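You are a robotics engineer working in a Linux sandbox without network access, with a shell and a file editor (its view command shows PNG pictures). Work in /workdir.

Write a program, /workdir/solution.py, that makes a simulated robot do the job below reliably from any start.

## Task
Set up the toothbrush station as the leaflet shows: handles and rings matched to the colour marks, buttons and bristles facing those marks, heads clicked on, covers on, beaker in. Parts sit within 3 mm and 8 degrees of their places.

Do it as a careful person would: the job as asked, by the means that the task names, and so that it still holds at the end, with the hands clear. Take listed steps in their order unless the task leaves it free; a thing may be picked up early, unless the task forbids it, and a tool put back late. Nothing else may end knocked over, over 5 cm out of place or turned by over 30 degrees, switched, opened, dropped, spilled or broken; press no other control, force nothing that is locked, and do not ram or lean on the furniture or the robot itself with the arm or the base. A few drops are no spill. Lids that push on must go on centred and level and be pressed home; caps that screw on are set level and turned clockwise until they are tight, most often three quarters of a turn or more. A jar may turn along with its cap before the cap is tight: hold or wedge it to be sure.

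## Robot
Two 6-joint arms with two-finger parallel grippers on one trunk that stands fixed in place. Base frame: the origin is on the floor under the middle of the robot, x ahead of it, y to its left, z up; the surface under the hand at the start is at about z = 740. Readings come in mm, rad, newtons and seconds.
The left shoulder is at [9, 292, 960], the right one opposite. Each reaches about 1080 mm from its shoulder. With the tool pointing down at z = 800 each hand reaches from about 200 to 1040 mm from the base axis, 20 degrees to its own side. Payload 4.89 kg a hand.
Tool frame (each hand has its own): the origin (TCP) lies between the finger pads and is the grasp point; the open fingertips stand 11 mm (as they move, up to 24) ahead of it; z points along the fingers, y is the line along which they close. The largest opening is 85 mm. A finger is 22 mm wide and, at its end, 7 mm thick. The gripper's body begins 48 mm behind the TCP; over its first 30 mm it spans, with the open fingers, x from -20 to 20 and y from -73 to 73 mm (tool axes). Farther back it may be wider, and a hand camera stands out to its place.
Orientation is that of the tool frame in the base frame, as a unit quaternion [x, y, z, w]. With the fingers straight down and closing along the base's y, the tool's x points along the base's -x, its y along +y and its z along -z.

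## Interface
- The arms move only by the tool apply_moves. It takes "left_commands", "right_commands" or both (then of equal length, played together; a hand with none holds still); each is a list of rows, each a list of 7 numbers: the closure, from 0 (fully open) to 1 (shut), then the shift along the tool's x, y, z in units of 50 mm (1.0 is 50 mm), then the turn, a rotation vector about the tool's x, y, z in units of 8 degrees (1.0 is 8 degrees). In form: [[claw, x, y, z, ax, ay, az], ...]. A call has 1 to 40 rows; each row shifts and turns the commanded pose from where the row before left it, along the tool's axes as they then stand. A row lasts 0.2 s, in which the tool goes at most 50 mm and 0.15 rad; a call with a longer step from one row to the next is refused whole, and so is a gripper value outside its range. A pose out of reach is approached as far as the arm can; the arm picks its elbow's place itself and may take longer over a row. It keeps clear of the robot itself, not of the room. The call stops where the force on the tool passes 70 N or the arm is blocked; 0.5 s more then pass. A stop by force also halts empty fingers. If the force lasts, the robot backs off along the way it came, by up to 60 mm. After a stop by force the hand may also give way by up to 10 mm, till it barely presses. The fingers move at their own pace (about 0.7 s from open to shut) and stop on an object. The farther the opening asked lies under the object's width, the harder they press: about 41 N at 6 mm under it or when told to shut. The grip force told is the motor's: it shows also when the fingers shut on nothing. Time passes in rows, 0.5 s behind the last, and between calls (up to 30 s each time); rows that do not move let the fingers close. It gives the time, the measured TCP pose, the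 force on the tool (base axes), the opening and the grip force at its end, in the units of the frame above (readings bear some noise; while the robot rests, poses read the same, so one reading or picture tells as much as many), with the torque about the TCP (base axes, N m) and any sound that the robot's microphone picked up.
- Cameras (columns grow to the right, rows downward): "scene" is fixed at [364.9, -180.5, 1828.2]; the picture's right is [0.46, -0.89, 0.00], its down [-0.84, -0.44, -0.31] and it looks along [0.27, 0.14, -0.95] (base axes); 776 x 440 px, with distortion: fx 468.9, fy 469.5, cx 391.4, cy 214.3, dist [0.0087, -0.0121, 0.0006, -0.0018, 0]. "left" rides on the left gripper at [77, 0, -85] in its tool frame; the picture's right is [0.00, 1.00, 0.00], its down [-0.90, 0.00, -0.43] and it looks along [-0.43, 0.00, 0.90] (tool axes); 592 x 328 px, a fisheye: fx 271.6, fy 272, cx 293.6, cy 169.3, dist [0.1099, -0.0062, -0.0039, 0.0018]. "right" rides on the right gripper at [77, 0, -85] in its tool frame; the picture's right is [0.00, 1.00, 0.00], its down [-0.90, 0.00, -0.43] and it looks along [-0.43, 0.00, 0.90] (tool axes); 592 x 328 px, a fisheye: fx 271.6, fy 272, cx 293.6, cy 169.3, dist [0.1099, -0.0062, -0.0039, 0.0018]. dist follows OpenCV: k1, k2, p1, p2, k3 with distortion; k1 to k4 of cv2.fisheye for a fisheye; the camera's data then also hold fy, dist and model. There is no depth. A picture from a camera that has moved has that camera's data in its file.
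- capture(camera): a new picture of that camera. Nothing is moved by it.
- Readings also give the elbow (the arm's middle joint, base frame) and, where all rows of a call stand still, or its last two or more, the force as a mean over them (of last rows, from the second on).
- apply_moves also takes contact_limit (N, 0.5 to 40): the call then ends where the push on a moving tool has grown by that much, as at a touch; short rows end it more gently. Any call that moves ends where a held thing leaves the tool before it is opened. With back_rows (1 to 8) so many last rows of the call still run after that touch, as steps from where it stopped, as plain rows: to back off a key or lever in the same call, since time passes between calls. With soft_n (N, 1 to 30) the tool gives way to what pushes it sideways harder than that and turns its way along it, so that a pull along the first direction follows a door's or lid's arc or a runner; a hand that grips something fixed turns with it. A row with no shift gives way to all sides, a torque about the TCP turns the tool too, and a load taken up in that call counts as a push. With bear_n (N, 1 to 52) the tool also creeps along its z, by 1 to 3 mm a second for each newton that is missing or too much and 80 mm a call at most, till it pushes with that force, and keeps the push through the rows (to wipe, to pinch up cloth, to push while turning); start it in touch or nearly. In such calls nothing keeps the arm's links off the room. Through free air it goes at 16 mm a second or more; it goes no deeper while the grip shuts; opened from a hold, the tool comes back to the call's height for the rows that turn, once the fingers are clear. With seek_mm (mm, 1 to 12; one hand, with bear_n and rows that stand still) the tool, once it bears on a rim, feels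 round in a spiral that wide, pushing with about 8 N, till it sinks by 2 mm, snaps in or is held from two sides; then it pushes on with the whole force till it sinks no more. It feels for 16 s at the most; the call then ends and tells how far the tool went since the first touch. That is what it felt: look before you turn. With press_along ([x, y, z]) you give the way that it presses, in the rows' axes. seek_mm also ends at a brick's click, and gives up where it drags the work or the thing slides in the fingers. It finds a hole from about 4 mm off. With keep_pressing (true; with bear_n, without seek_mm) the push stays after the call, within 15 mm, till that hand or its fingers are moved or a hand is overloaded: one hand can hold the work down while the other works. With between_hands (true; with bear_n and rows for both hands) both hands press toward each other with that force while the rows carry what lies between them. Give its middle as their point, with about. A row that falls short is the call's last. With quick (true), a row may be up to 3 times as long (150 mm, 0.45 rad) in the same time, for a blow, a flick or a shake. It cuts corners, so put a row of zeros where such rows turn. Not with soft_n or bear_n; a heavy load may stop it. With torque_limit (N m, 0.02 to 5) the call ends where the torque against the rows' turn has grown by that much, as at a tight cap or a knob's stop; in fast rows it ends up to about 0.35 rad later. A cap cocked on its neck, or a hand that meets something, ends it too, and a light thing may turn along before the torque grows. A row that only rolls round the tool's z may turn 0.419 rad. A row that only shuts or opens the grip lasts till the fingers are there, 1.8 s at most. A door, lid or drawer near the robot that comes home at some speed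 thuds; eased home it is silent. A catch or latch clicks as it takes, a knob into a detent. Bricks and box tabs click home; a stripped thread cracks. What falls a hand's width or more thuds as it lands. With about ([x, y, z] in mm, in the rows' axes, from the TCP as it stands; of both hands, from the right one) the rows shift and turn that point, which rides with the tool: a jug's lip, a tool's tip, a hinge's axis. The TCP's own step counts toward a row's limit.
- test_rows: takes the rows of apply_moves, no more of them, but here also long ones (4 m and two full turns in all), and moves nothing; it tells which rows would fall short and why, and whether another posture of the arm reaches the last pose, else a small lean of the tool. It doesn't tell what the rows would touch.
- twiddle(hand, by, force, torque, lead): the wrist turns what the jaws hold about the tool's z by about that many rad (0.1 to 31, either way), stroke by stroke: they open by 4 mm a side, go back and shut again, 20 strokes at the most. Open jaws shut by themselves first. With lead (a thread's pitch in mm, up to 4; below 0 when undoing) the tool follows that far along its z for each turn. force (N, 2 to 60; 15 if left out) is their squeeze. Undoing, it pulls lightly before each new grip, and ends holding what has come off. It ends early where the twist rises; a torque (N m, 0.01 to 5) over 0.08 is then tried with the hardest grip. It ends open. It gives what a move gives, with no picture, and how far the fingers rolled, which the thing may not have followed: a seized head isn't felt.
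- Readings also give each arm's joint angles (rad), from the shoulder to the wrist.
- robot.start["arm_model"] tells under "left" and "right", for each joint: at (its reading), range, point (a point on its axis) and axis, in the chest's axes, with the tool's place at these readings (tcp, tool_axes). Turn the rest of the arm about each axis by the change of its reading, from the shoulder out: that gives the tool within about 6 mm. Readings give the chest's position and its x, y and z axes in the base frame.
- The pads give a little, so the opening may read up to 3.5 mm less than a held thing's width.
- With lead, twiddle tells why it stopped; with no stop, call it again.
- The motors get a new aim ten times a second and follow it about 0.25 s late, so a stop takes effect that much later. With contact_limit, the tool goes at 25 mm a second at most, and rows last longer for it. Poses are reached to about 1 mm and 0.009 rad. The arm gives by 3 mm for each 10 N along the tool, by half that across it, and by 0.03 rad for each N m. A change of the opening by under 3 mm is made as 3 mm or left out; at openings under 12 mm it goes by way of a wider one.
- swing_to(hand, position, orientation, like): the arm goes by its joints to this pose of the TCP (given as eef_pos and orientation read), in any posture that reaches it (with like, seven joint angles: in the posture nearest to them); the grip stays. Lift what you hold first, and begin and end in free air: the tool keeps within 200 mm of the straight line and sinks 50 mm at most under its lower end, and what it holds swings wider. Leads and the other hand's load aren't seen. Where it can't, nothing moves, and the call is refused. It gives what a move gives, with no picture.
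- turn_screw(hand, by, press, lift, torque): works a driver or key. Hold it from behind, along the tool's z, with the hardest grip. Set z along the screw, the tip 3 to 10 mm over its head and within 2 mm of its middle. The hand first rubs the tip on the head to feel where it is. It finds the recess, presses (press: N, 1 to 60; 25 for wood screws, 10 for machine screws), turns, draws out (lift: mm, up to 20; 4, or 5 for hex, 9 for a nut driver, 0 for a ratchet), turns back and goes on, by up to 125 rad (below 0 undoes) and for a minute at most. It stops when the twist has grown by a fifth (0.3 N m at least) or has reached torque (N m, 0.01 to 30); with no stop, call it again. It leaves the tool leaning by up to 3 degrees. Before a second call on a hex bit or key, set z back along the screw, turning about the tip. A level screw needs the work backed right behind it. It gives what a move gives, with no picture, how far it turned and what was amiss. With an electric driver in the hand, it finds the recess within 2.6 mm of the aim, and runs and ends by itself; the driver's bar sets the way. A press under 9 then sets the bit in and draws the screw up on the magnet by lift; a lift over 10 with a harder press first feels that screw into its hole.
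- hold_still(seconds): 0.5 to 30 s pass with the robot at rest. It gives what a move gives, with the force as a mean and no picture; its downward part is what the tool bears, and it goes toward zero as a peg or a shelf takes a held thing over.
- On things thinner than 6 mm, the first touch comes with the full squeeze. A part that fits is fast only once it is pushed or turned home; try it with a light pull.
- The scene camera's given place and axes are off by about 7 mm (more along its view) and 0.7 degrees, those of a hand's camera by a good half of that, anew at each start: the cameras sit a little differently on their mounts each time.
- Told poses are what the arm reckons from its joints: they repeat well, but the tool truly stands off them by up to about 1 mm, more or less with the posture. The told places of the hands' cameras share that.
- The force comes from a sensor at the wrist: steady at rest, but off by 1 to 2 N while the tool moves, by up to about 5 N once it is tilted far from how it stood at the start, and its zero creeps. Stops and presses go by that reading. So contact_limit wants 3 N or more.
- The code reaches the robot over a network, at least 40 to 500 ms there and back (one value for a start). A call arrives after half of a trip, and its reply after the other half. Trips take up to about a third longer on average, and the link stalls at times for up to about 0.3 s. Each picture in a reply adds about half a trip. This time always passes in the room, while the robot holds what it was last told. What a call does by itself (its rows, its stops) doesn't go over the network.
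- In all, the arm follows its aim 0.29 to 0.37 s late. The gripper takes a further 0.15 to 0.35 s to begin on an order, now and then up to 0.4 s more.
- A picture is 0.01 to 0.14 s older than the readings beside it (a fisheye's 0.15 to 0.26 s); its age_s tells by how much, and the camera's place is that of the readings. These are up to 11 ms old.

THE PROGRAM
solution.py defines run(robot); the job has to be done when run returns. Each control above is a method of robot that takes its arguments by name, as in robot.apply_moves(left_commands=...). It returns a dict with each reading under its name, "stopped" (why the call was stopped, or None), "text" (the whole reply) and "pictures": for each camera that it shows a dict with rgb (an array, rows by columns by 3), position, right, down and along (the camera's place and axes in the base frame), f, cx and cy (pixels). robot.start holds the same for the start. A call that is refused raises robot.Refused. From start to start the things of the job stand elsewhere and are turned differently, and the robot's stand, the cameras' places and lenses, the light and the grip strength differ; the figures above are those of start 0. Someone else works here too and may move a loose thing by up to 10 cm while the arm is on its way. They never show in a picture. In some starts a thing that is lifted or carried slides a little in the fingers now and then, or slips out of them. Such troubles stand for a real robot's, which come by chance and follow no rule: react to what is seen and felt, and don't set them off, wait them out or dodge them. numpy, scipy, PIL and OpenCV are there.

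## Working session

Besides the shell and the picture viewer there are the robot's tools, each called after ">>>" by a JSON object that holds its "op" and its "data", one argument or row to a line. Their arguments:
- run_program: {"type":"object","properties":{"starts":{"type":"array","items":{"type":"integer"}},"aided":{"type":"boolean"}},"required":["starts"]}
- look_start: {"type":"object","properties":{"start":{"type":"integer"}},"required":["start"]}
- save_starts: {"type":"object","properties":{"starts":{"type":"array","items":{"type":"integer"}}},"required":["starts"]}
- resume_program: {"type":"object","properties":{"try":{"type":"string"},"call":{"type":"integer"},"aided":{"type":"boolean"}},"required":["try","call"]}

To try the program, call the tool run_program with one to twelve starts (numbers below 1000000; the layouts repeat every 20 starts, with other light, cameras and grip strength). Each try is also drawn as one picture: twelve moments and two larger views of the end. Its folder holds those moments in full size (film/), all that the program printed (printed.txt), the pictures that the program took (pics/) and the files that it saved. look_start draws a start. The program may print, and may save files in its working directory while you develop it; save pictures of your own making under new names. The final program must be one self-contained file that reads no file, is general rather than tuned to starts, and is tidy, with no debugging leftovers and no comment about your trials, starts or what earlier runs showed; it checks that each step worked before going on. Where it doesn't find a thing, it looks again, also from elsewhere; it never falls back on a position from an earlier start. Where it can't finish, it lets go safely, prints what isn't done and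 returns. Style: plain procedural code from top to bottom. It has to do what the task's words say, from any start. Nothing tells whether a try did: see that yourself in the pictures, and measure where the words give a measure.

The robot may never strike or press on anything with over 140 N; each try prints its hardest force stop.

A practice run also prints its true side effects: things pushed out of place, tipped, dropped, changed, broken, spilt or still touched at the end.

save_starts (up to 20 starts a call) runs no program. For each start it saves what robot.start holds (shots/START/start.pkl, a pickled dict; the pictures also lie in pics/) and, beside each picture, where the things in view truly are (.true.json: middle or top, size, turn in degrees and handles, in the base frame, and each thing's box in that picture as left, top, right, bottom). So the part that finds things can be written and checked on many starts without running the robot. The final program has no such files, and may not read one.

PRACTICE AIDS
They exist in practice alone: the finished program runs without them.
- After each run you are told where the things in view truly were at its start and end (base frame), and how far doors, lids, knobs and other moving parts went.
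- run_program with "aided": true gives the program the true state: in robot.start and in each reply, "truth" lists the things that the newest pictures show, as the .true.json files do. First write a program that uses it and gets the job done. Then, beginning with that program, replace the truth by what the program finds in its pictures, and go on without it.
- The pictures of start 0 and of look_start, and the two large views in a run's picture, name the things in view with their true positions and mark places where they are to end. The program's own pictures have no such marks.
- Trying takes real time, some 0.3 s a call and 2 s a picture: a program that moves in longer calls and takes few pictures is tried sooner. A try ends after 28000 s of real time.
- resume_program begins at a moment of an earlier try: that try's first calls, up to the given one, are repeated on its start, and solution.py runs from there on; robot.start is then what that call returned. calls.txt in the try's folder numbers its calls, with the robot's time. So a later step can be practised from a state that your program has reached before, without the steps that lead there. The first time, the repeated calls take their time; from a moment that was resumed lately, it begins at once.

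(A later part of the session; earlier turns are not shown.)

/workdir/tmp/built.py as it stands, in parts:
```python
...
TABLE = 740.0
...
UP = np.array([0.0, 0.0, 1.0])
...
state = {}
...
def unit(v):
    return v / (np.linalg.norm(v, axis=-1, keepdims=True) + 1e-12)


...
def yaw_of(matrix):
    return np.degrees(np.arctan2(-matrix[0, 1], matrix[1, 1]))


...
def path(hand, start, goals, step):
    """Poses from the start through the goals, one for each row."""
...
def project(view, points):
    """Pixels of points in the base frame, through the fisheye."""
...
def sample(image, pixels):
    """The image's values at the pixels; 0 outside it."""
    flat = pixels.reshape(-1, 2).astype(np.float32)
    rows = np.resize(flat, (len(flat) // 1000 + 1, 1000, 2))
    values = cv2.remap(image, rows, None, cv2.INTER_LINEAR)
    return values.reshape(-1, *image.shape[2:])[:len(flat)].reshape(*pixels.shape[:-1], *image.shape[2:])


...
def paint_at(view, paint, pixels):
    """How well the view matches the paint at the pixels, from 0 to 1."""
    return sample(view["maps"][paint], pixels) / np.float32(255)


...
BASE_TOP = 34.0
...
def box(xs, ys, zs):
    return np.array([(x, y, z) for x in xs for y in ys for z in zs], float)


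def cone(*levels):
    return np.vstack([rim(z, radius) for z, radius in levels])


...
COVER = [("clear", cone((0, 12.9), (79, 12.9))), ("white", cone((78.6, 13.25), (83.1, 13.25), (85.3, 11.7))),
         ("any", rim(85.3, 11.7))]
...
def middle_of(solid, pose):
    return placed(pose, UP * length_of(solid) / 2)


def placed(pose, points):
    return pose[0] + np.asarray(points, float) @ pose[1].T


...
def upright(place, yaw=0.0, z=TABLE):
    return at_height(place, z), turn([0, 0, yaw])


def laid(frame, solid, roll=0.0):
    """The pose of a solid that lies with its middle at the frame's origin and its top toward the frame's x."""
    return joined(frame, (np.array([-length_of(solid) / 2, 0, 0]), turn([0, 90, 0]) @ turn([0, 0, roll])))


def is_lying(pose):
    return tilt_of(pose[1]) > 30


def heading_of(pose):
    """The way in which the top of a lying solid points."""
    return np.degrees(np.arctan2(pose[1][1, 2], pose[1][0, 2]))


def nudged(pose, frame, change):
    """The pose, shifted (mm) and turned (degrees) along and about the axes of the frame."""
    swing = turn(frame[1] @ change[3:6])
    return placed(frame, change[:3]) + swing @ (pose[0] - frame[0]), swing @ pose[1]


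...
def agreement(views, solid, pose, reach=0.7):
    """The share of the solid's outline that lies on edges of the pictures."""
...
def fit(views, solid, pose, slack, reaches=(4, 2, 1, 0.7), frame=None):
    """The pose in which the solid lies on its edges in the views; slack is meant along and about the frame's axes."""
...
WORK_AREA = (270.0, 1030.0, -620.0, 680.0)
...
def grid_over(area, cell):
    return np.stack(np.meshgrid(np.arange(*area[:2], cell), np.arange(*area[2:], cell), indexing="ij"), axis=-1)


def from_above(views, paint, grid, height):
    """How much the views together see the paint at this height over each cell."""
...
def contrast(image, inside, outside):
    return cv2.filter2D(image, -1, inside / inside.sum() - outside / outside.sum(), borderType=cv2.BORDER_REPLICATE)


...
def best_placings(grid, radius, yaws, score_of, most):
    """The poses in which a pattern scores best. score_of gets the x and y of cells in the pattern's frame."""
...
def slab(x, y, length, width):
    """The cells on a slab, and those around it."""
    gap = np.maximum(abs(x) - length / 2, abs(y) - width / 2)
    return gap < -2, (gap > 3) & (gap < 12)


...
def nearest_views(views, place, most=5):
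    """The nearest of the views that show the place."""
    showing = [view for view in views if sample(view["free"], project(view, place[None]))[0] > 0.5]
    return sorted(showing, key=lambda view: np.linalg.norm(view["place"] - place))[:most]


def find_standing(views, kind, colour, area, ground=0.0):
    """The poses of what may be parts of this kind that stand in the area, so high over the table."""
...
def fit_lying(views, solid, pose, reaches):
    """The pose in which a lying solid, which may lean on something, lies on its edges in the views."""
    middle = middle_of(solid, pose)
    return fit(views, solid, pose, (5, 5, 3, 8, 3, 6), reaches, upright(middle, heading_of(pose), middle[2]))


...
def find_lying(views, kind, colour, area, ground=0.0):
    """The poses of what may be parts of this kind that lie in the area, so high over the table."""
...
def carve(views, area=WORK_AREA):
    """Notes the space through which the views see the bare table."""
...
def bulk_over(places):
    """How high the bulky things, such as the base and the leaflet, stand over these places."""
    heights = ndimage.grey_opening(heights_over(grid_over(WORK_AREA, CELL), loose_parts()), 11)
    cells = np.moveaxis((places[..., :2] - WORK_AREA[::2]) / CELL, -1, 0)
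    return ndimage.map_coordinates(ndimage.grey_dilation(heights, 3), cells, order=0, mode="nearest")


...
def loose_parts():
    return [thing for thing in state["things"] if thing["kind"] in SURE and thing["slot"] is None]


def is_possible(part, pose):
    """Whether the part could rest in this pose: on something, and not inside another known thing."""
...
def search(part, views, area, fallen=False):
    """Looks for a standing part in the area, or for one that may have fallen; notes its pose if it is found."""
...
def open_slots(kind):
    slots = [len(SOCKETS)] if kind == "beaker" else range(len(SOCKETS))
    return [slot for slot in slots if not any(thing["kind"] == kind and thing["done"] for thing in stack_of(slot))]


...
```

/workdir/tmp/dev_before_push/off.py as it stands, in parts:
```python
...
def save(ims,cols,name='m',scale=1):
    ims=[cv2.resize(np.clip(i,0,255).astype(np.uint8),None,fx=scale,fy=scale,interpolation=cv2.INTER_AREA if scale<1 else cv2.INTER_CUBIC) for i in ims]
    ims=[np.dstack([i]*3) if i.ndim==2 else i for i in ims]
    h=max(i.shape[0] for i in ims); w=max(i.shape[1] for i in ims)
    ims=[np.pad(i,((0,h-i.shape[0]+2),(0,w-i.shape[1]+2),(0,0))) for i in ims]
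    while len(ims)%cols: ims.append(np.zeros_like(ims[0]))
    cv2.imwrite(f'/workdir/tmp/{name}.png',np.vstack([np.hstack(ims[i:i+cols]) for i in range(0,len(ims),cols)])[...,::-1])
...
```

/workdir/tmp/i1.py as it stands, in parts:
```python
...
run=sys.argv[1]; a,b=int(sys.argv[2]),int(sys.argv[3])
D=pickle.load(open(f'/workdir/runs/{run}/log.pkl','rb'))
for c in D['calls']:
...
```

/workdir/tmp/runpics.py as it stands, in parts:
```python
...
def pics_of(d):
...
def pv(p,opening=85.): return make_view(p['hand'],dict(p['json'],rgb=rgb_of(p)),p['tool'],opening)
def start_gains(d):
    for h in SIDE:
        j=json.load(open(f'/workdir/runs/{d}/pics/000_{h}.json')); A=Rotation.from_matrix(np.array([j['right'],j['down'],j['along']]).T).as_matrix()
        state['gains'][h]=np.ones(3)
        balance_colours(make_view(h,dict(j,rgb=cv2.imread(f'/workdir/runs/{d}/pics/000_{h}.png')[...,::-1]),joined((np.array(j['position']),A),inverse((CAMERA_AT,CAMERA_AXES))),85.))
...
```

View /workdir/tmp/m.png

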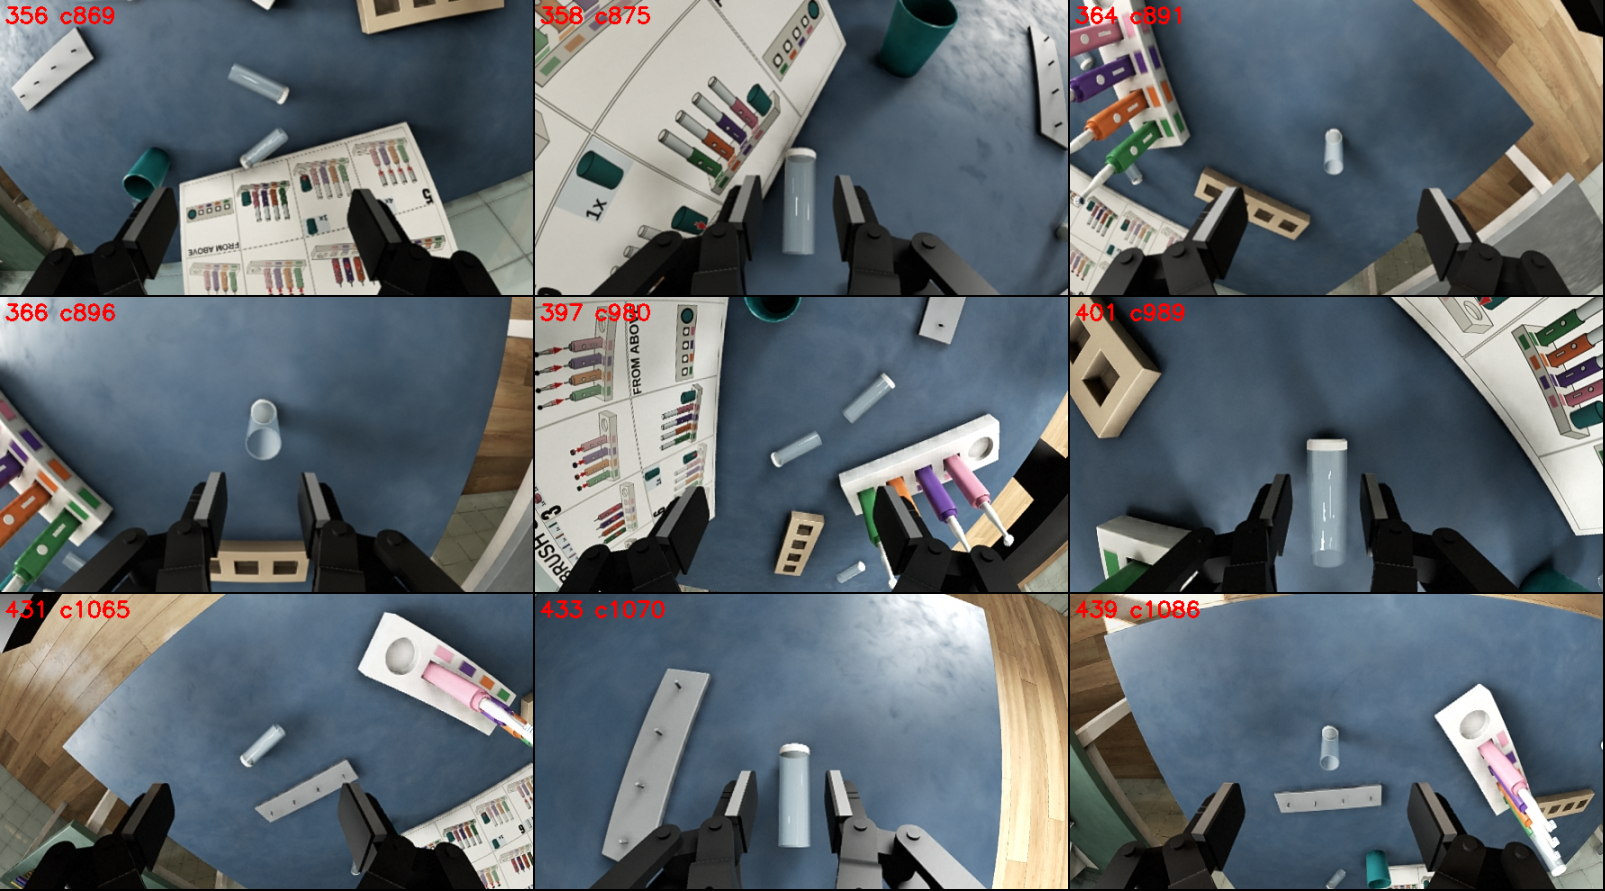

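```bash
cd /workdir && python3 - <<'E'
import sys,pickle; sys.path.insert(0,'/workdir/tmp')
from runpics import *
ims=[]
for run,target,call in (('036_start100',(698,248,775),300),('036_start109',(429,-13,787),1430),('036_start105',(1048,None,753),1045)):
    P=pics_of(run); D=pickle.load(open(f'runs/{run}/log.pkl','rb')); state['mount']=D['mount']; start_gains(run)
    idx=[i for i,p in enumerate(P) if p['call']>=call][:12]
    T=[t for i in idx for t in D['log'][i]['truth'] if abs(t['centre'][0]-target[0])<3 and abs(t['centre'][2]-target[2])<4]
    print(run,T[0]); c=np.array(T[0]['centre'],float)
    V=[dict(pv(P[i]),i=i) for i in idx]; near=nearest_views(V,c,4)
    for v in near:
        u=project(v,c[None])[0]; M=np.array([[2.5,0,200-u[0]*2.5],[0,2.5,150-u[1]*2.5]])
        im=cv2.warpAffine(np.clip(v['rgb'],0,255).astype(np.uint8),M,(400,300),flags=cv2.INTER_CUBIC); cv2.putText(im,str(v['i']),(5,25),0,.8,(255,0,0),2); ims.append(im)
    ims+= [np.zeros((300,400,3))]*(4-len(near))
save(ims,4)
E
```

```text
036_start100 {'name': 'orange brush handle', 'centre': [698.0, 248.0, 775.0], 'size': [31.0, 27.0, 149.0], 'yaw': -52.0, 'tilt': 90, 'foot_top_z': [761.0, 790.0]}
036_start109 {'name': 'clear brush cover', 'centre': [429.0, -13.0, 787.0], 'size': [26.0, 26.0, 84.0], 'yaw': -176.0, 'tilt': 90, 'foot_top_z': [771.0, 803.0]}
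036_start105 {'name': 'clear brush cover', 'centre': [1048.0, -295.0, 753.0], 'size': [26.0, 26.0, 84.0], 'yaw': 117.0, 'tilt': 90, 'foot_top_z': [737.0, 770.0]}
```

View /workdir/tmp/m.png

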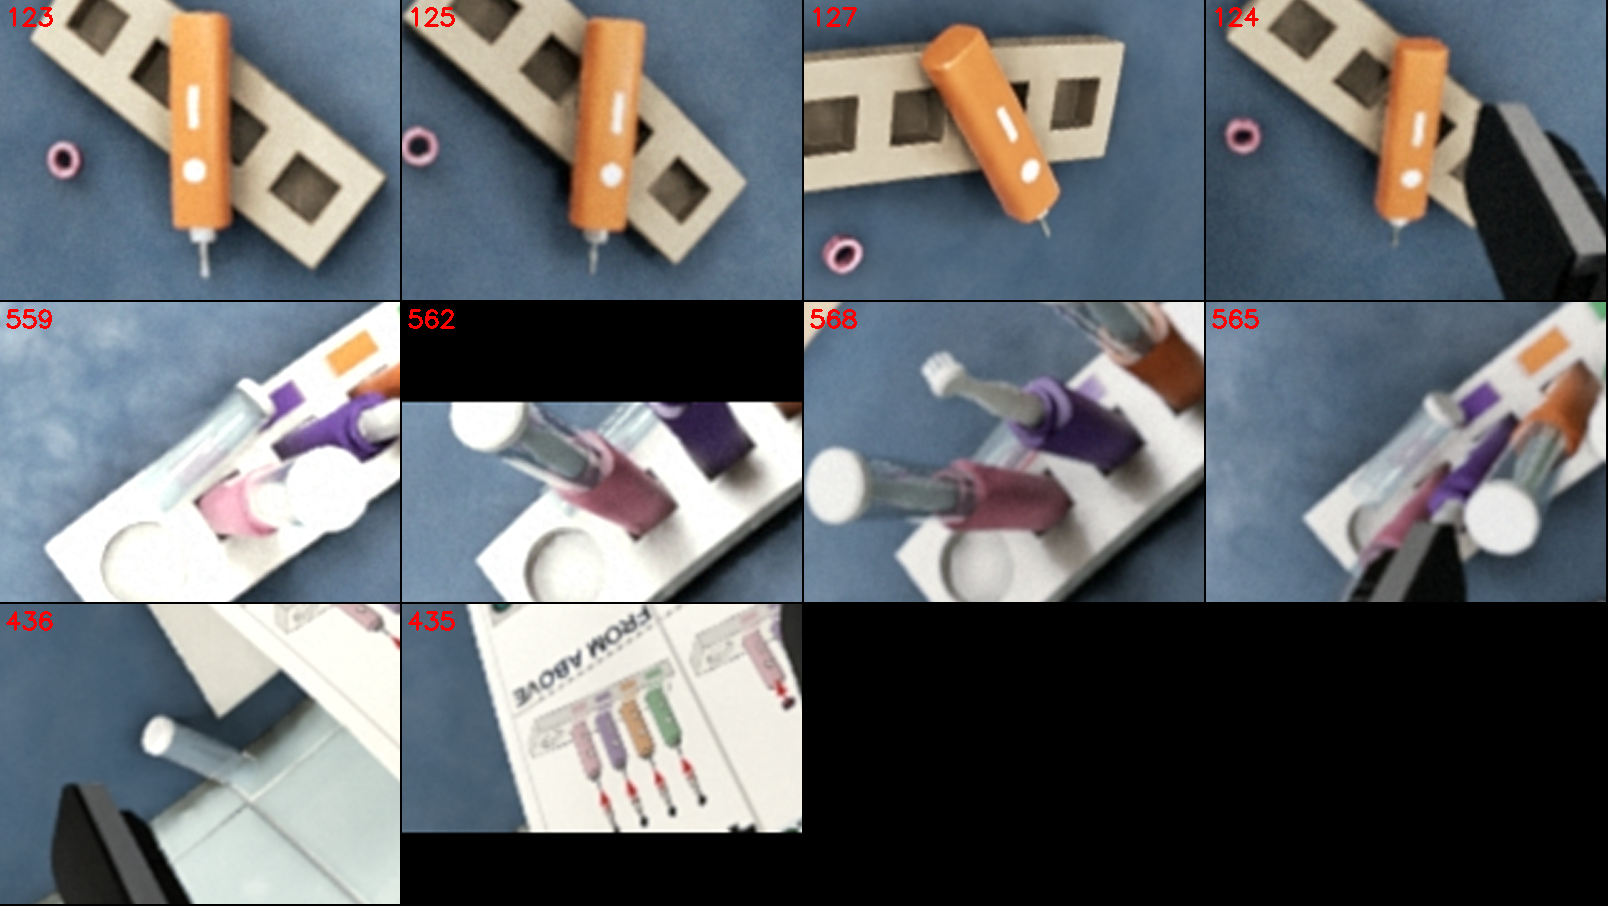

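```bash
cd /workdir && rm -rf tmp/dev_before_caps && cp -r dev tmp/dev_before_caps && cat > tmp/j1.py <<'E'
# cap statistics of all cover candidates in the look_again surveys of a run
import sys,pickle,glob,re; sys.path.insert(0,'/workdir/tmp')
from runpics import *
def load(run,call):
    st=pickle.load(open(f'/workdir/runs/{run}/state_{call}.pkl','rb')); st['clear']=np.float32(st['clear']); state.update(st)
def snaps(run): return sorted(int(re.findall(r'\d+',f)[-1]) for f in glob.glob(f'/workdir/runs/{run}/state_*.pkl'))
def ends(views,pose):
    across=np.outer(range(-9,10,3),unit(np.cross(UP,pose[1][:,2])))
    return [np.mean([paint_at(v,'white',project(v,placed(pose,UP*z)+across)).min() for v in views]) for z in (82,4,66)]
if __name__=='__main__':
  for run in sys.argv[1:]:
    run='036_start'+run; P=pics_of(run); D=pickle.load(open(f'runs/{run}/log.pkl','rb')); n=0
    for call in snaps(run):
        load(run,call)
        if open_slots('head') or n>=3: continue
        n+=1
        idx=[i for i,p in enumerate(P) if p['call']>call][:12]; V=[pv(P[i]) for i in idx]; carve(V)
        T={tuple(t['centre']):t for i in idx for t in D['log'][i]['truth'] if 'cover' in t['name'] and t['centre'][2]<880}
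        part=[p for p in loose_parts() if p['kind']=='cover']
        for p in part: p['pose']=None
        print(run,call,'truth',[(k,t['tilt']) for k,t in T.items()])
        poses=find_standing(V,'cover',None,WORK_AREA)+[p for g in (0.,BASE_TOP) for p in find_lying(V,'cover',None,WORK_AREA,g)]
        for pose in poses:
            m=middle_of(COVER,pose); near=nearest_views(V,m,4); ag=agreement(near,COVER,pose,1.2)
            true=any(np.linalg.norm(m-k)<9 for k in T)
            ok=is_possible(part[0],pose) and TABLE+bulk_over(m[None])[0]<m[2]+2
            if true or (ag>0.33 and ok): print('   ','TRUE ' if true else 'false',m.round(),'L%4d'%heading_of(pose) if is_lying(pose) else 'stand','ag %.2f'%ag,'ok' if ok else '--',np.round(ends(near,pose),2))
E
(python3 tmp/j1.py 104 106 > tmp/o1.txt 2>&1 &  python3 tmp/j1.py 109 105 101 > tmp/o2.txt 2>&1; wait); cat tmp/o1.txt tmp/o2.txt; nproc
```

```text
036_start104 972 truth [((681.0, -137.0, 753.0), 90), ((581.0, -136.0, 787.0), 90)]
    TRUE  [ 682. -135.  753.] L  -9 ag 0.60 ok [0.83 0.68 0.68]
    false [ 590. -264.  751.] L-108 ag 0.39 ok [0.84 0.78 0.82]
    false [570. 113. 781.] L  93 ag 0.34 ok [0.75 0.35 0.61]
036_start104 1016 truth [((657.0, -147.0, 753.0), 90), ((581.0, -136.0, 787.0), 90)]
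    TRUE  [ 658. -146.  753.] L  -7 ag 0.60 ok [0.8  0.66 0.68]
    false [674. 391. 750.] L  90 ag 0.37 ok [0.66 0.16 0.3 ]
    false [570. 113. 776.] L  93 ag 0.35 ok [0.76 0.4  0.49]
    false [579. -36. 781.] L -87 ag 0.35 ok [0.94 0.5  0.87]
036_start104 1084 truth [((806.0, -415.0, 753.0), 90), ((581.0, -136.0, 787.0), 90)]
    TRUE  [ 808. -414.  755.] L 100 ag 0.56 ok [0.78 0.33 0.61]
    false [675. 391. 751.] L  87 ag 0.38 ok [0.58 0.21 0.46]
    false [ 590. -264.  749.] L-108 ag 0.40 ok [0.79 0.73 0.77]
    false [570. 115. 779.] L  95 ag 0.39 ok [0.93 0.49 0.83]
    false [574.  69. 785.] L  92 ag 0.37 ok [0.64 0.58 0.63]
    false [576.  14. 783.] L -87 ag 0.34 ok [0.55 0.46 0.55]
036_start106 907 truth [((617.0, 368.0, 753.0), 90), ((840.0, 1.0, 753.0), 90), ((643.0, -147.0, 753.0), 90), ((1017.0, -329.0, 753.0), 90)]
    TRUE  [615. 370. 755.] L  38 ag 0.51 ok [0.49 0.34 0.51]
    TRUE  [841.   0. 752.] L  47 ag 0.50 ok [0.55 0.38 0.45]
    TRUE  [ 645. -147.  754.] L  67 ag 0.47 ok [0.7  0.37 0.43]
    TRUE  [1019. -327.  753.] L 156 ag 0.51 ok [0.29 0.25 0.33]
    false [ 681. -387.  749.] L -87 ag 0.40 ok [0.67 0.66 0.65]
    false [707.  28. 774.] L  37 ag 0.40 ok [0.74 0.61 0.59]
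    false [654. -15. 774.] L-140 ag 0.40 ok [0.63 0.53 0.46]
    false [505. -52. 775.] L-141 ag 0.36 ok [0.98 0.79 0.91]
    false [629.  46. 779.] L  42 ag 0.33 ok [0.68 0.1  0.39]
036_start106 1719 truth [((608.0, 362.0, 753.0), 90), ((542.0, 153.0, 782.0), 180), ((755.0, -109.0, 782.0), 180)]
    TRUE  [542. 154. 783.] stand ag 0.48 ok [0.59 0.63 0.57]
    TRUE  [ 756. -108.  783.] stand ag 0.50 ok [0.52 0.6  0.53]
    TRUE  [606. 363. 754.] L-114 ag 0.51 ok [0.8  0.46 0.48]
    false [708.  28. 774.] L  38 ag 0.41 ok [0.69 0.42 0.62]
036_start106 2304 truth [((560.0, 160.0, 782.0), 180), ((756.0, -109.0, 782.0), 180)]
    TRUE  [ 757. -108.  783.] stand ag 0.51 ok [0.49 0.55 0.51]
    false [507. -51. 776.] L-141 ag 0.39 ok [0.73 0.73 0.65]
    false [496. -99. 779.] L 127 ag 0.34 ok [0.97 0.56 0.96]
    false [697.  20. 776.] L-140 ag 0.35 ok [0.54 0.46 0.3 ]
036_start109 1118 truth [((518.0, -236.0, 753.0), 90), ((709.0, -49.0, 753.0), 90), ((432.0, -63.0, 816.0), 0)]
    TRUE  [709. -48. 751.] L  -8 ag 0.43 ok [0.68 0.4  0.4 ]
    TRUE  [ 521. -231.  754.] L -49 ag 0.44 ok [0.73 0.4  0.45]
    false [ 461. -104.  776.] L  -2 ag 0.38 ok [0.91 0.42 0.88]
    false [503. 134. 777.] L  87 ag 0.39 ok [0.83 0.22 0.52]
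    false [498.  36. 776.] L  87 ag 0.40 ok [0.65 0.64 0.83]
    false [438. 138. 782.] L  86 ag 0.36 ok [0.69 0.28 0.34]
    false [501.  92. 776.] L  87 ag 0.39 ok [0.8  0.78 0.82]
    false [495. -19. 775.] L -92 ag 0.37 ok [0.79 0.55 0.75]
036_start109 1309 truth [((481.0, -226.0, 753.0), 90), ((432.0, -63.0, 816.0), 0)]
    TRUE  [ 479. -222.  752.] L -93 ag 0.43 ok [0.72 0.41 0.5 ]
    false [ 458. -107.  783.] L  -3 ag 0.36 ok [0.88 0.68 0.83]
    false [503. 132. 777.] L  86 ag 0.43 ok [0.82 0.19 0.48]
    false [498.  36. 777.] L  87 ag 0.42 ok [0.75 0.75 0.76]
    false [501.  91. 778.] L  86 ag 0.40 ok [0.78 0.72 0.79]
    false [495. -20. 777.] L  87 ag 0.41 ok [0.55 0.55 0.77]
036_start109 1428 truth [((429.0, -13.0, 787.0), 90)]
    false [473. 168. 778.] L 178 ag 0.41 ok [0.59 0.44 0.61]
    false [498.  36. 779.] L -92 ag 0.35 ok [0.87 0.5  0.92]
    false [492. -72. 776.] L -93 ag 0.38 ok [0.92 0.67 0.91]
036_start105 655 truth [((506.0, -450.0, 753.0), 90), ((431.0, 43.0, 753.0), 90)]
    TRUE  [432.  43. 755.] L  95 ag 0.47 ok [0.65 0.53 0.56]
    TRUE  [ 504. -451.  751.] L-102 ag 0.38 ok [0.66 0.58 0.6 ]
    false [ 834. -164.  753.] L -90 ag 0.35 ok [0.2  0.16 0.19]
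    false [456. 129. 781.] L  88 ag 0.38 ok [0.75 0.48 0.74]
036_start105 737 truth [((506.0, -450.0, 753.0), 90), ((699.0, -381.0, 753.0), 90)]
    TRUE  [ 700. -380.  750.] L  79 ag 0.42 ok [0.74 0.54 0.54]
    TRUE  [ 504. -450.  751.] L  76 ag 0.43 ok [0.53 0.75 0.54]
    false [492. 161. 774.] L  -1 ag 0.44 ok [0.81 0.7  0.84]
    false [458. 130. 779.] L  89 ag 0.38 ok [0.98 0.45 0.84]
036_start105 812 truth [((1048.0, -295.0, 753.0), 90), ((697.0, -380.0, 753.0), 90)]
    TRUE  [ 697. -380.  752.] L  77 ag 0.43 ok [0.76 0.56 0.57]
036_start101 667 truth [((717.0, -432.0, 753.0), 90)]
    TRUE  [ 718. -432.  754.] L-128 ag 0.41 ok [0.89 0.6  0.65]
036_start101 736 truth [((542.0, -335.0, 753.0), 90)]
    TRUE  [ 544. -335.  752.] L  43 ag 0.45 ok [0.88 0.61 0.68]
036_start101 806 truth [((488.0, -361.0, 753.0), 90)]
    TRUE  [ 487. -361.  754.] L-147 ag 0.39 ok [0.61 0.57 0.57]
    false [654. 196. 776.] L 170 ag 0.34 ok [0.7  0.37 0.81]
2
```

```bash
cd /workdir && cat > tmp/j2.py <<'E'
# end-for-end measure on all check_up_on triples / pick views of lying covers and standing covers
import sys,pickle,glob,re; sys.path.insert(0,'/workdir/tmp')
from j1 import *
def ends2(views,pose):
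    side=unit(np.cross(UP,pose[1][:,2])) if is_lying(pose) else pose[1][:,0]
    across=np.outer(range(-8,9,4),side)[:,None]
    out=[]
    for zs in (np.arange(77,88,1.),np.arange(-2,9,1.)):
        out.append([np.sort(paint_at(v,'white',project(v,placed(pose,np.outer(zs,UP))+across)),axis=0)[1].max() for v in views])
    return np.array(out)
for run in sys.argv[1:]:
    run='036_start'+run; P=pics_of(run); D=pickle.load(open(f'runs/{run}/log.pkl','rb')); load(run,snaps(run)[0])
    txt=open(f'runs/{run}/out.txt').read().split('== install')[1:]; n=0
    for t in txt:
        m=re.search(r'check #(\d+) 3 err\[(.*?)\]',t)
        if not t.startswith(' cover') or not m: continue
        if max(abs(float(x)) for x in m.group(2).split())>6: continue
        i=int(m.group(1)); V=[pv(P[k]) for k in (i-2,i-1,i)]; lying='truetilt90' in t.split('\n')[1]
        p0=np.array(re.search(r'\[(.*?)\]',t).group(1).split(),float)
        T=min([x for k in (i-2,i-1,i) for x in D['log'][k]['truth'] if 'cover' in x['name']],key=lambda x:np.linalg.norm(x['centre']-p0)); c=np.array(T['centre'])
        if lying:
            poses=[fit_lying(V,COVER,laid(upright(c,h,c[2]),COVER),(3,1.5)) for h in range(0,180,15)]
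            pose=max(poses,key=lambda p:agreement(V,COVER,p,1.)); pose=fit_lying(V,COVER,pose,(2,1))
            fl=fit_lying(V,COVER,laid(upright(middle_of(COVER,pose),heading_of(pose)+180,c[2]),COVER),(2,1))
            e,f=ends2(V,pose),ends2(V,fl); 
            if (e[0]-e[1]).mean()<0: e,f,pose,fl=f,e,fl,pose
            print(run[-3:],i,'L',c,'diff',e[0]-e[1],'flipped',f[0]-f[1],'ag %.2f %.2f'%(agreement(V,COVER,pose,1.2),agreement(V,COVER,fl,1.2)))
        elif n<4 or T['tilt']>90 and n<7:
            n+=1; e=ends2(V,upright(c,0,c[2]-42)); print(run[-3:],i,'S',T['tilt'],'diff',e[0]-e[1],e[0])
E
(python3 tmp/j2.py 104 106 > tmp/o1.txt 2>&1 &  python3 tmp/j2.py 109 105 101 > tmp/o2.txt 2>&1; wait); cat tmp/o1.txt tmp/o2.txt
```

```text
104 354 S 0 diff [0.31 0.5  0.65] [0.91 0.92 0.99]
104 371 S 0 diff [0.27 0.59 0.54] [1.   0.98 0.99]
104 378 S 0 diff [0.54 0.37 0.35] [0.88 0.99 0.96]
104 385 S 0 diff [0.6  0.4  0.36] [0.9  0.98 1.  ]
104 414 L [ 681. -137.  753.] diff [0.11 0.01 0.25] flipped [-0.1   0.05 -0.25] ag 0.62 0.58
104 433 L [ 657. -147.  753.] diff [0.17 0.02 0.23] flipped [-0.13  0.07 -0.23] ag 0.61 0.58
104 441 L [ 753. -193.  753.] diff [0.3  0.24 0.3 ] flipped [-0.32 -0.24 -0.29] ag 0.53 0.53
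104 460 L [ 806. -415.  753.] diff [0.29 0.16 0.16] flipped [-0.29 -0.16 -0.08] ag 0.51 0.45
104 482 L [ 813. -429.  753.] diff [0.14 0.29 0.46] flipped [-0.14 -0.3  -0.5 ] ag 0.56 0.46
106 336 S 0 diff [0.61 0.41 0.36] [0.89 1.   1.  ]
106 343 S 0 diff [0.57 0.37 0.39] [0.84 0.87 0.92]
106 350 S 0 diff [0.51 0.46 0.58] [0.93 0.85 0.84]
106 357 L [946. -28. 753.] diff [0.06 0.1  0.03] flipped [-0.05 -0.07  0.07] ag 0.56 0.56
106 365 S 180 diff [-0.02 -0.05 -0.1 ] [0.69 0.69 0.35]
106 384 L [617. 368. 753.] diff [0.47 0.46 0.27] flipped [-0.48 -0.47 -0.27] ag 0.68 0.66
106 391 L [ 643. -147.  753.] diff [0.29 0.22 0.24] flipped [-0.29 -0.13 -0.22] ag 0.51 0.47
106 399 L [840.   1. 753.] diff [0.31 0.06 0.05] flipped [-0.29 -0.05 -0.07] ag 0.55 0.51
106 407 L [ 754. -111.  753.] diff [0.42 0.34 0.33] flipped [-0.43 -0.35 -0.3 ] ag 0.57 0.53
106 432 L [ 547. -332.  753.] diff [0.09 0.11 0.03] flipped [-0.09 -0.04  0.05] ag 0.56 0.56
106 440 S 180 diff [-0.04 -0.18 -0.07] [0.71 0.47 0.39]
106 463 S 180 diff [-0.15 -0.15 -0.  ] [0.29 0.63 0.72]
106 486 L [1017. -329.  753.] diff [ 0.25 -0.14  0.13] flipped [-0.23  0.15 -0.05] ag 0.62 0.61
106 494 S 180 diff [-0.13 -0.12 -0.12] [0.32 0.57 0.62]
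106 644 L [608. 362. 753.] diff [0.34 0.27 0.27] flipped [-0.36 -0.26 -0.15] ag 0.55 0.52
109 405 S 0 diff [0.33 0.43 0.62] [0.65 0.73 0.84]
109 412 S 0 diff [0.6  0.61 0.58] [0.98 1.   1.  ]
109 419 S 0 diff [0.61 0.59 0.63] [1. 1. 1.]
109 426 S 0 diff [0.49 0.51 0.65] [0.82 0.9  0.95]
109 456 L [ 518. -236.  753.] diff [0.14 0.3  0.36] flipped [-0.02 -0.31 -0.37] ag 0.48 0.45
109 471 L [709. -49. 753.] diff [0.25 0.18 0.19] flipped [-0.26 -0.15 -0.18] ag 0.48 0.45
109 479 L [524. 328. 753.] diff [0.13 0.25 0.35] flipped [-0.04 -0.25 -0.35] ag 0.43 0.38
109 527 L [ 481. -226.  753.] diff [0.25 0.29 0.36] flipped [-0.2  -0.28 -0.35] ag 0.51 0.44
105 235 S 0 diff [0.68 0.31 0.26] [0.99 1.   1.  ]
105 242 S 0 diff [0.3  0.41 0.67] [1.   0.97 1.  ]
105 259 S 0 diff [0.64 0.41 0.31] [0.93 0.97 1.  ]
105 276 S 0 diff [0.65 0.58 0.23] [1. 1. 1.]
105 295 L [431.  43. 753.] diff [0.22 0.24 0.32] flipped [-0.19 -0.24 -0.32] ag 0.52 0.45
105 298 L [436. 198. 753.] diff [0.32 0.27 0.3 ] flipped [-0.32 -0.27 -0.29] ag 0.50 0.43
105 306 L [ 703. -369.  753.] diff [0.23 0.23 0.3 ] flipped [-0.21 -0.23 -0.3 ] ag 0.45 0.38
105 325 L [ 506. -450.  753.] diff [0.24 0.28 0.24] flipped [-0.23 -0.26 -0.25] ag 0.41 0.42
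105 333 L [ 697. -380.  753.] diff [0.24 0.15 0.38] flipped [-0.24 -0.15 -0.35] ag 0.46 0.40
105 355 L [ 697. -380.  753.] diff [0.24 0.27 0.29] flipped [-0.24 -0.25 -0.34] ag 0.47 0.38
105 382 L [ 640. -342.  753.] diff [0.17 0.27 0.39] flipped [-0.17 -0.27 -0.4 ] ag 0.49 0.48
101 216 S 0 diff [0.34 0.53 0.59] [0.91 0.85 0.94]
101 235 S 0 diff [0.6 0.5 0.3] [0.92 0.89 0.82]
101 252 S 0 diff [0.29 0.44 0.6 ] [0.99 1.   0.97]
101 276 S 0 diff [0.6  0.45 0.3 ] [1.   0.96 0.98]
101 295 L [ 717. -432.  753.] diff [0.22 0.24 0.24] flipped [-0.22 -0.25 -0.25] ag 0.47 0.45
101 303 L [ 559. -330.  753.] diff [0.16 0.22 0.25] flipped [-0.16 -0.22 -0.31] ag 0.49 0.43
101 322 L [ 542. -335.  753.] diff [0.12 0.12 0.22] flipped [-0.09 -0.12 -0.21] ag 0.54 0.48
101 373 L [ 488. -361.  753.] diff [0.2  0.24 0.07] flipped [-0.21 -0.25  0.03] ag 0.52 0.51
101 381 L [564. 348. 753.] diff [0.13 0.2  0.25] flipped [-0.09 -0.16 -0.25] ag 0.58 0.54
101 400 L [616. 410. 753.] diff [0.25 0.1  0.16] flipped [-0.25 -0.06 -0.14] ag 0.56 0.53
101 419 L [614. 373. 753.] diff [0.1  0.25 0.25] flipped [-0.07 -0.25 -0.25] ag 0.56 0.53
101 427 L [574. 379. 753.] diff [0.09 0.25 0.22] flipped [-0.06 -0.23 -0.23] ag 0.50 0.46
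```

```bash
cd /workdir && cat > tmp/j3.py <<'E'
import sys,pickle,glob,re; sys.path.insert(0,'/workdir/tmp')
from j1 import *
ims=[]
for run,i,c in (('106',357,(946,-28,753)),('106',432,(547,-332,753)),('106',486,(1017,-329,753)),('106',399,(840,1,753)),('104',414,(681,-137,753))):
    run='036_start'+run; P=pics_of(run); load(run,snaps(run)[0]); c=np.array(c,float); V=[pv(P[k]) for k in (i-2,i-1,i,i+1,i+3)]
    poses=[fit_lying(V[:3],COVER,laid(upright(c,h,c[2]),COVER),(3,1.5)) for h in range(0,180,15)]
    pose=max(poses,key=lambda p:agreement(V[:3],COVER,p,1.)); pose=fit_lying(V[:3],COVER,pose,(2,1)); print(middle_of(COVER,pose))
    side=unit(np.cross(UP,pose[1][:,2])); g=grid_over((-30,30,-15,100),.36)
    for v in V:
        im=sample(v['rgb'],project(v,pose[0]+g[...,:1]*side+g[...,1:]*pose[1][:,2])).copy()
        for z in (0,79,85.3): im[:12,int((z+15)/.36)]=(255,0,0)
        ims.append(im)
save(ims,5)
E
python3 tmp/j3.py
```

```text
[945.49 -26.25 752.94]
[ 547.82 -331.37  752.23]
[1017.53 -327.82  753.15]
[841.03   1.79 753.21]
[ 681.99 -135.21  753.55]
```

View /workdir/tmp/m.png

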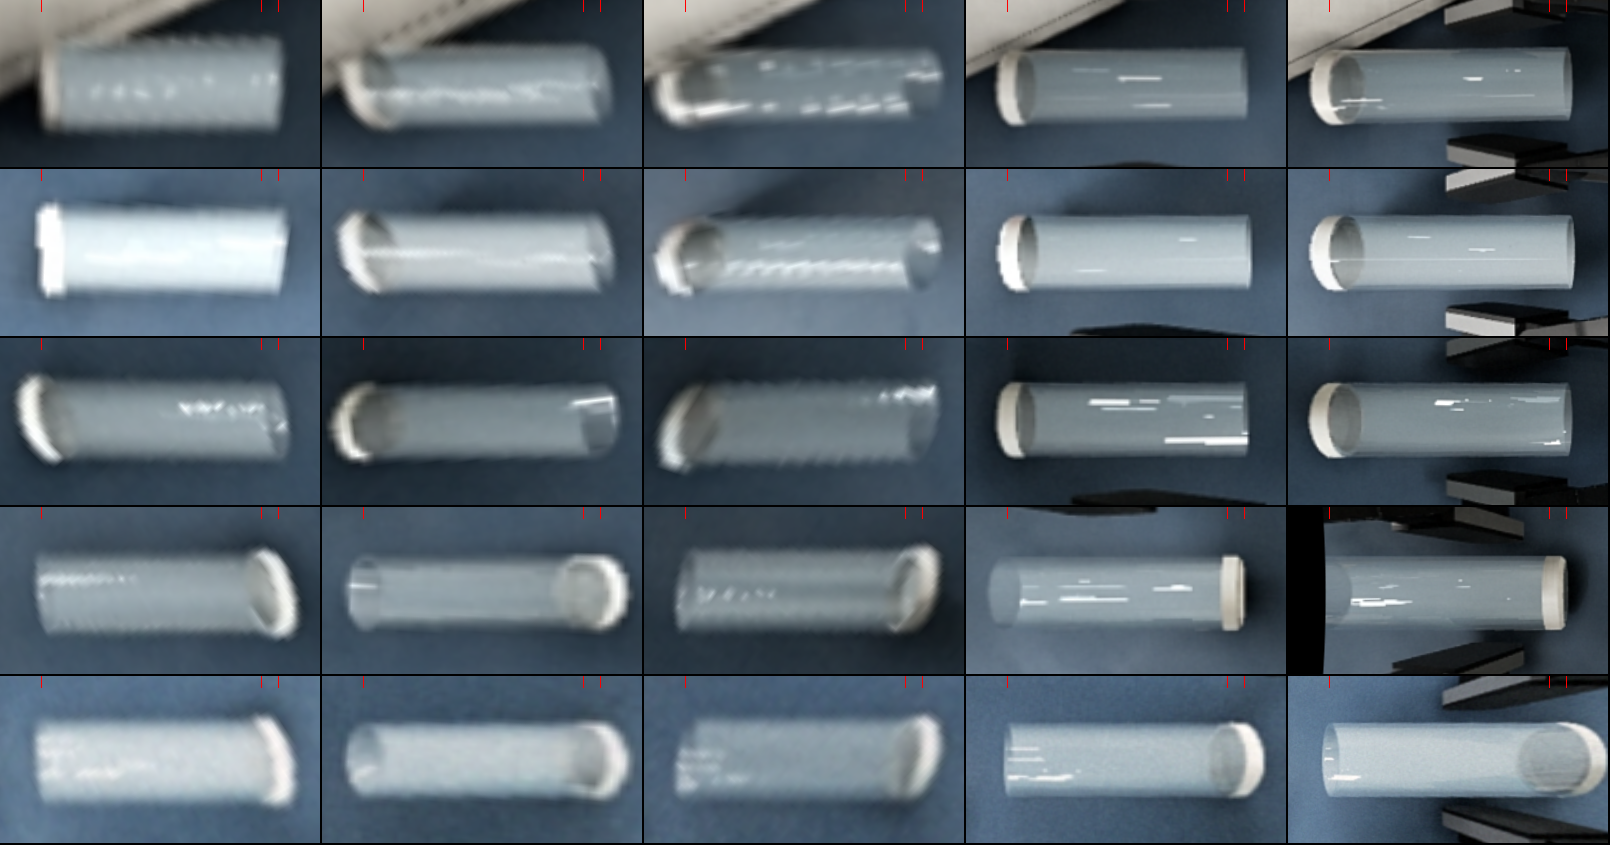

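```bash
cd /workdir && python3 - <<'E'
s=open('tmp/j2.py').read()
a=s.index('def ends2'); b=s.index('for run in sys')
s=s[:a]+'''def ends2(views,pose):
    out=[]
    for z in (82,3):
        o=[]
        for v in views:
            rgb=sample(v['rgb'],project(v,placed(pose,cone((z-2,9),(z,11),(z+2,9)))))+1
            o.append(np.median(rgb[:,0]/rgb[:,2]))
        out.append(o)
    return np.array(out)
'''+s[b:]
s=s.replace("'ag %.2f %.2f'%(agreement(V,COVER,pose,1.2),agreement(V,COVER,fl,1.2))","e[0]").replace('n<4 or','n<1 or')
open('tmp/j2.py','w').write(s)
E
(python3 tmp/j2.py 104 106 108 > tmp/o1.txt 2>&1 &  python3 tmp/j2.py 109 105 101 102 > tmp/o2.txt 2>&1; wait); cat tmp/o1.txt tmp/o2.txt | sed 's/\[[^]]*753.\] //; s/flipped/fl/'
```

```text
104 354 S 0 diff [0.24 0.29 0.3 ] [1.05 1.05 1.  ]
104 414 L diff [0.08 0.06 0.1 ] fl [-0.07 -0.07 -0.09] [0.99 0.95 0.94]
104 433 L diff [0.06 0.08 0.15] fl [-0.06 -0.08 -0.15] [0.97 0.95 0.98]
104 441 L diff [0.14 0.13 0.14] fl [-0.14 -0.13 -0.14] [1.   1.   0.99]
104 460 L diff [0.18 0.1  0.07] fl [-0.17 -0.11 -0.07] [1.01 1.   0.96]
104 482 L diff [0.1  0.16 0.19] fl [-0.1  -0.17 -0.2 ] [1.   1.   0.99]
106 336 S 0 diff [0.26 0.14 0.12] [1.03 1.   1.  ]
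106 357 L diff [0.15 0.16 0.17] fl [-0.15 -0.15 -0.17] [1.06 1.02 1.01]
106 365 S 180 diff [-0.06 -0.05 -0.16] [0.92 0.93 0.8 ]
106 384 L diff [0.19 0.15 0.12] fl [-0.2  -0.15 -0.12] [1.03 1.03 1.02]
106 391 L diff [0.14 0.09 0.11] fl [-0.14 -0.09 -0.1 ] [1.   0.96 0.97]
106 399 L diff [0.12 0.1  0.14] fl [-0.12 -0.1  -0.13] [0.98 0.97 1.  ]
106 407 L diff [0.15 0.13 0.15] fl [-0.15 -0.13 -0.15] [1.01 1.01 1.  ]
106 432 L diff [0.08 0.08 0.1 ] fl [-0.08 -0.08 -0.09] [1.   0.98 0.96]
106 440 S 180 diff [-0.06 -0.11 -0.16] [0.92 0.86 0.79]
106 463 S 180 diff [-0.16 -0.06 -0.05] [0.8  0.91 0.94]
106 486 L diff [0.1  0.13 0.13] fl [-0.1  -0.12 -0.13] [0.96 0.97 0.97]
106 494 S 180 diff [-0.15 -0.09 -0.08] [0.82 0.87 0.88]
106 517 S 180 diff [-0.15 -0.05 -0.05] [0.81 0.92 0.93]
106 540 S 180 diff [-0.09 -0.18 -0.17] [0.87 0.78 0.78]
106 644 L diff [0.15 0.13 0.14] fl [-0.15 -0.13 -0.14] [1.03 1.01 0.98]
108 362 S 0 diff [0.28 0.23 0.18] [1.04 1.03 1.02]
108 425 L diff [0.14 0.16 0.03] fl [-0.15 -0.16 -0.03] [1.03 1.04 0.92]
108 453 L diff [0.08 0.08 0.12] fl [-0.08 -0.08 -0.12] [0.96 0.99 1.01]
109 405 S 0 diff [0.27 0.28 0.31] [1.05 1.04 1.03]
109 456 L diff [0.11 0.15 0.14] fl [-0.1  -0.15 -0.13] [0.97 0.99 0.97]
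109 471 L diff [0.16 0.09 0.16] fl [-0.15 -0.08 -0.16] [0.96 0.94 0.99]
109 479 L diff [0.09 0.16 0.2 ] fl [-0.06 -0.16 -0.2 ] [0.95 1.   0.99]
109 527 L diff [0.11 0.13 0.15] fl [-0.09 -0.13 -0.14] [0.97 1.   0.98]
105 235 S 0 diff [0.3  0.13 0.1 ] [1.01 1.   1.  ]
105 295 L diff [0.07 0.13 0.14] fl [-0.07 -0.13 -0.14] [0.96 1.02 1.  ]
105 298 L diff [0.16 0.13 0.11] fl [-0.16 -0.13 -0.11] [1.   1.01 0.98]
105 306 L diff [0.11 0.13 0.16] fl [-0.11 -0.13 -0.16] [0.98 1.   0.98]
105 325 L diff [0.11 0.13 0.11] fl [-0.11 -0.13 -0.12] [0.97 1.   1.  ]
105 333 L diff [0.11 0.14 0.16] fl [-0.11 -0.14 -0.17] [0.99 1.   0.98]
105 355 L diff [0.13 0.18 0.18] fl [-0.13 -0.19 -0.19] [0.99 1.01 1.01]
105 382 L diff [0.13 0.12 0.14] fl [-0.13 -0.13 -0.14] [0.99 1.   1.  ]
101 216 S 0 diff [0.21 0.25 0.3 ] [1.05 1.   1.02]
101 295 L diff [0.11 0.13 0.1 ] fl [-0.12 -0.14 -0.11] [0.99 1.   1.  ]
101 303 L diff [0.12 0.15 0.12] fl [-0.12 -0.17 -0.13] [0.97 0.99 0.95]
101 322 L diff [0.09 0.15 0.11] fl [-0.08 -0.15 -0.11] [0.99 1.01 0.95]
101 373 L diff [0.14 0.14 0.08] fl [-0.15 -0.12 -0.07] [1.02 0.98 0.93]
101 381 L diff [0.1  0.11 0.18] fl [-0.1  -0.11 -0.18] [0.94 0.94 1.  ]
101 400 L diff [0.13 0.08 0.09] fl [-0.13 -0.07 -0.08] [0.99 0.92 0.95]
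101 419 L diff [0.08 0.13 0.19] fl [-0.07 -0.13 -0.19] [0.91 0.98 0.99]
101 427 L diff [0.08 0.12 0.13] fl [-0.08 -0.12 -0.13] [0.93 0.95 1.  ]
102 296 S 0 diff [0.2  0.25 0.3 ] [1.04 1.04 1.03]
102 346 L diff [0.21 0.13 0.09] fl [-0.21 -0.12 -0.09] [1.01 0.99 0.95]
102 373 L diff [0.18 0.13 0.1 ] fl [-0.18 -0.13 -0.1 ] [1.01 0.99 0.97]
102 381 L diff [0.14 0.13 0.12] fl [-0.15 -0.14 -0.12] [0.99 0.99 0.98]
102 396 L diff [ 0.13  0.86 -0.2 ] fl [-0.13 -0.86  0.22] [1.01 1.01 0.66]
102 399 L diff [0.12 0.84 0.1 ] fl [-0.12 -0.84 -0.09] [1.   0.98 0.92]
102 438 L diff [0.21 0.18 0.14] fl [-0.21 -0.18 -0.14] [1.   1.01 1.01]
```

```bash
cd /workdir; cat > tmp/j4.py <<'E'
import sys,pickle,glob,re; sys.path.insert(0,'/workdir/tmp')
from j1 import *
def holder(L,W,H): return [("wood", box((-L/2,L/2),(-W/2,W/2),(2,H)))]
for run in sys.argv[1:]:
    run='036_start'+run; P=pics_of(run); call=snaps(run)[-1]; load(run,call)
    idx=[i for i,p in enumerate(P) if p['call']>call][:12]; V=[pv(P[i]) for i in idx]
    grid=grid_over(WORK_AREA,3.); wood,table=(from_above(V,p,grid,22) for p in ('wood','table'))
    def score_of(x,y):
        top,around=slab(x,y,200,52); return contrast(wood-table,top,around)
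    pose=best_placings(grid,126,range(0,180,3),score_of,4)[0]
    def sight(v): return [(w,holder(200+v[6],52+v[7],22+v[8]),nudged(pose,pose,v)) for w in V]
    best=max(((agreement(V,S,p,2),L,W,H) for L in range(170,231,10) for W in (46,52,58) for H in (22,) for S in [holder(L,W,H)] for p in [fit(V,S,pose,(5,5,0,0,0,3),(8,4,2))]))
    _,L,W,H=best; pose=fit(V,holder(L,W,H),pose,(5,5,0,0,0,3),(8,4,2))
    for it in range(2):
        L=max(np.arange(L-5,L+6,1.),key=lambda L:agreement(V,holder(L,W,H),pose,.7))
        W=max(np.arange(W-4,W+5,1.),key=lambda W:agreement(V,holder(L,W,H),pose,.7))
        H=max(np.arange(H-4,H+5,1.),key=lambda H:agreement(V,holder(L,W,H),pose,.7))
        pose=fit(V,holder(L,W,H),pose,(5,5,0,0,0,3),(3,1.5))
    print(run,pose[0],yaw_of(pose[1]).round(),L,W,H,agreement(V,holder(L,W,H),pose,1.2).round(2),agreement(V,holder(L,W,H),pose,3).round(2))
E
(python3 tmp/j4.py 100 101 102 > tmp/o1.txt 2>&1 &  python3 tmp/j4.py 104 105 109 > tmp/o2.txt 2>&1; wait); cat tmp/o1.txt tmp/o2.txt
```

```text
036_start100 [690.49 234.06 740.  ] 90.0 212.0 48.0 24.0 0.23 0.26
036_start101 [ 741. -209.  740.] 93.0 220.0 50.0 14.0 0.0 0.0
036_start102 [689.99 384.09 740.  ] 89.0 178.0 49.0 24.0 0.34 0.37
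036_start104 [628.8  330.91 740.  ] 85.0 181.0 50.0 23.0 0.34 0.35
036_start105 [617.17 333.16 740.  ] 90.0 210.0 45.0 25.0 0.46 0.51
036_start109 [ 415.31 -605.8   740.  ] 0.0 233.0 58.0 18.0 0.31 0.32
```

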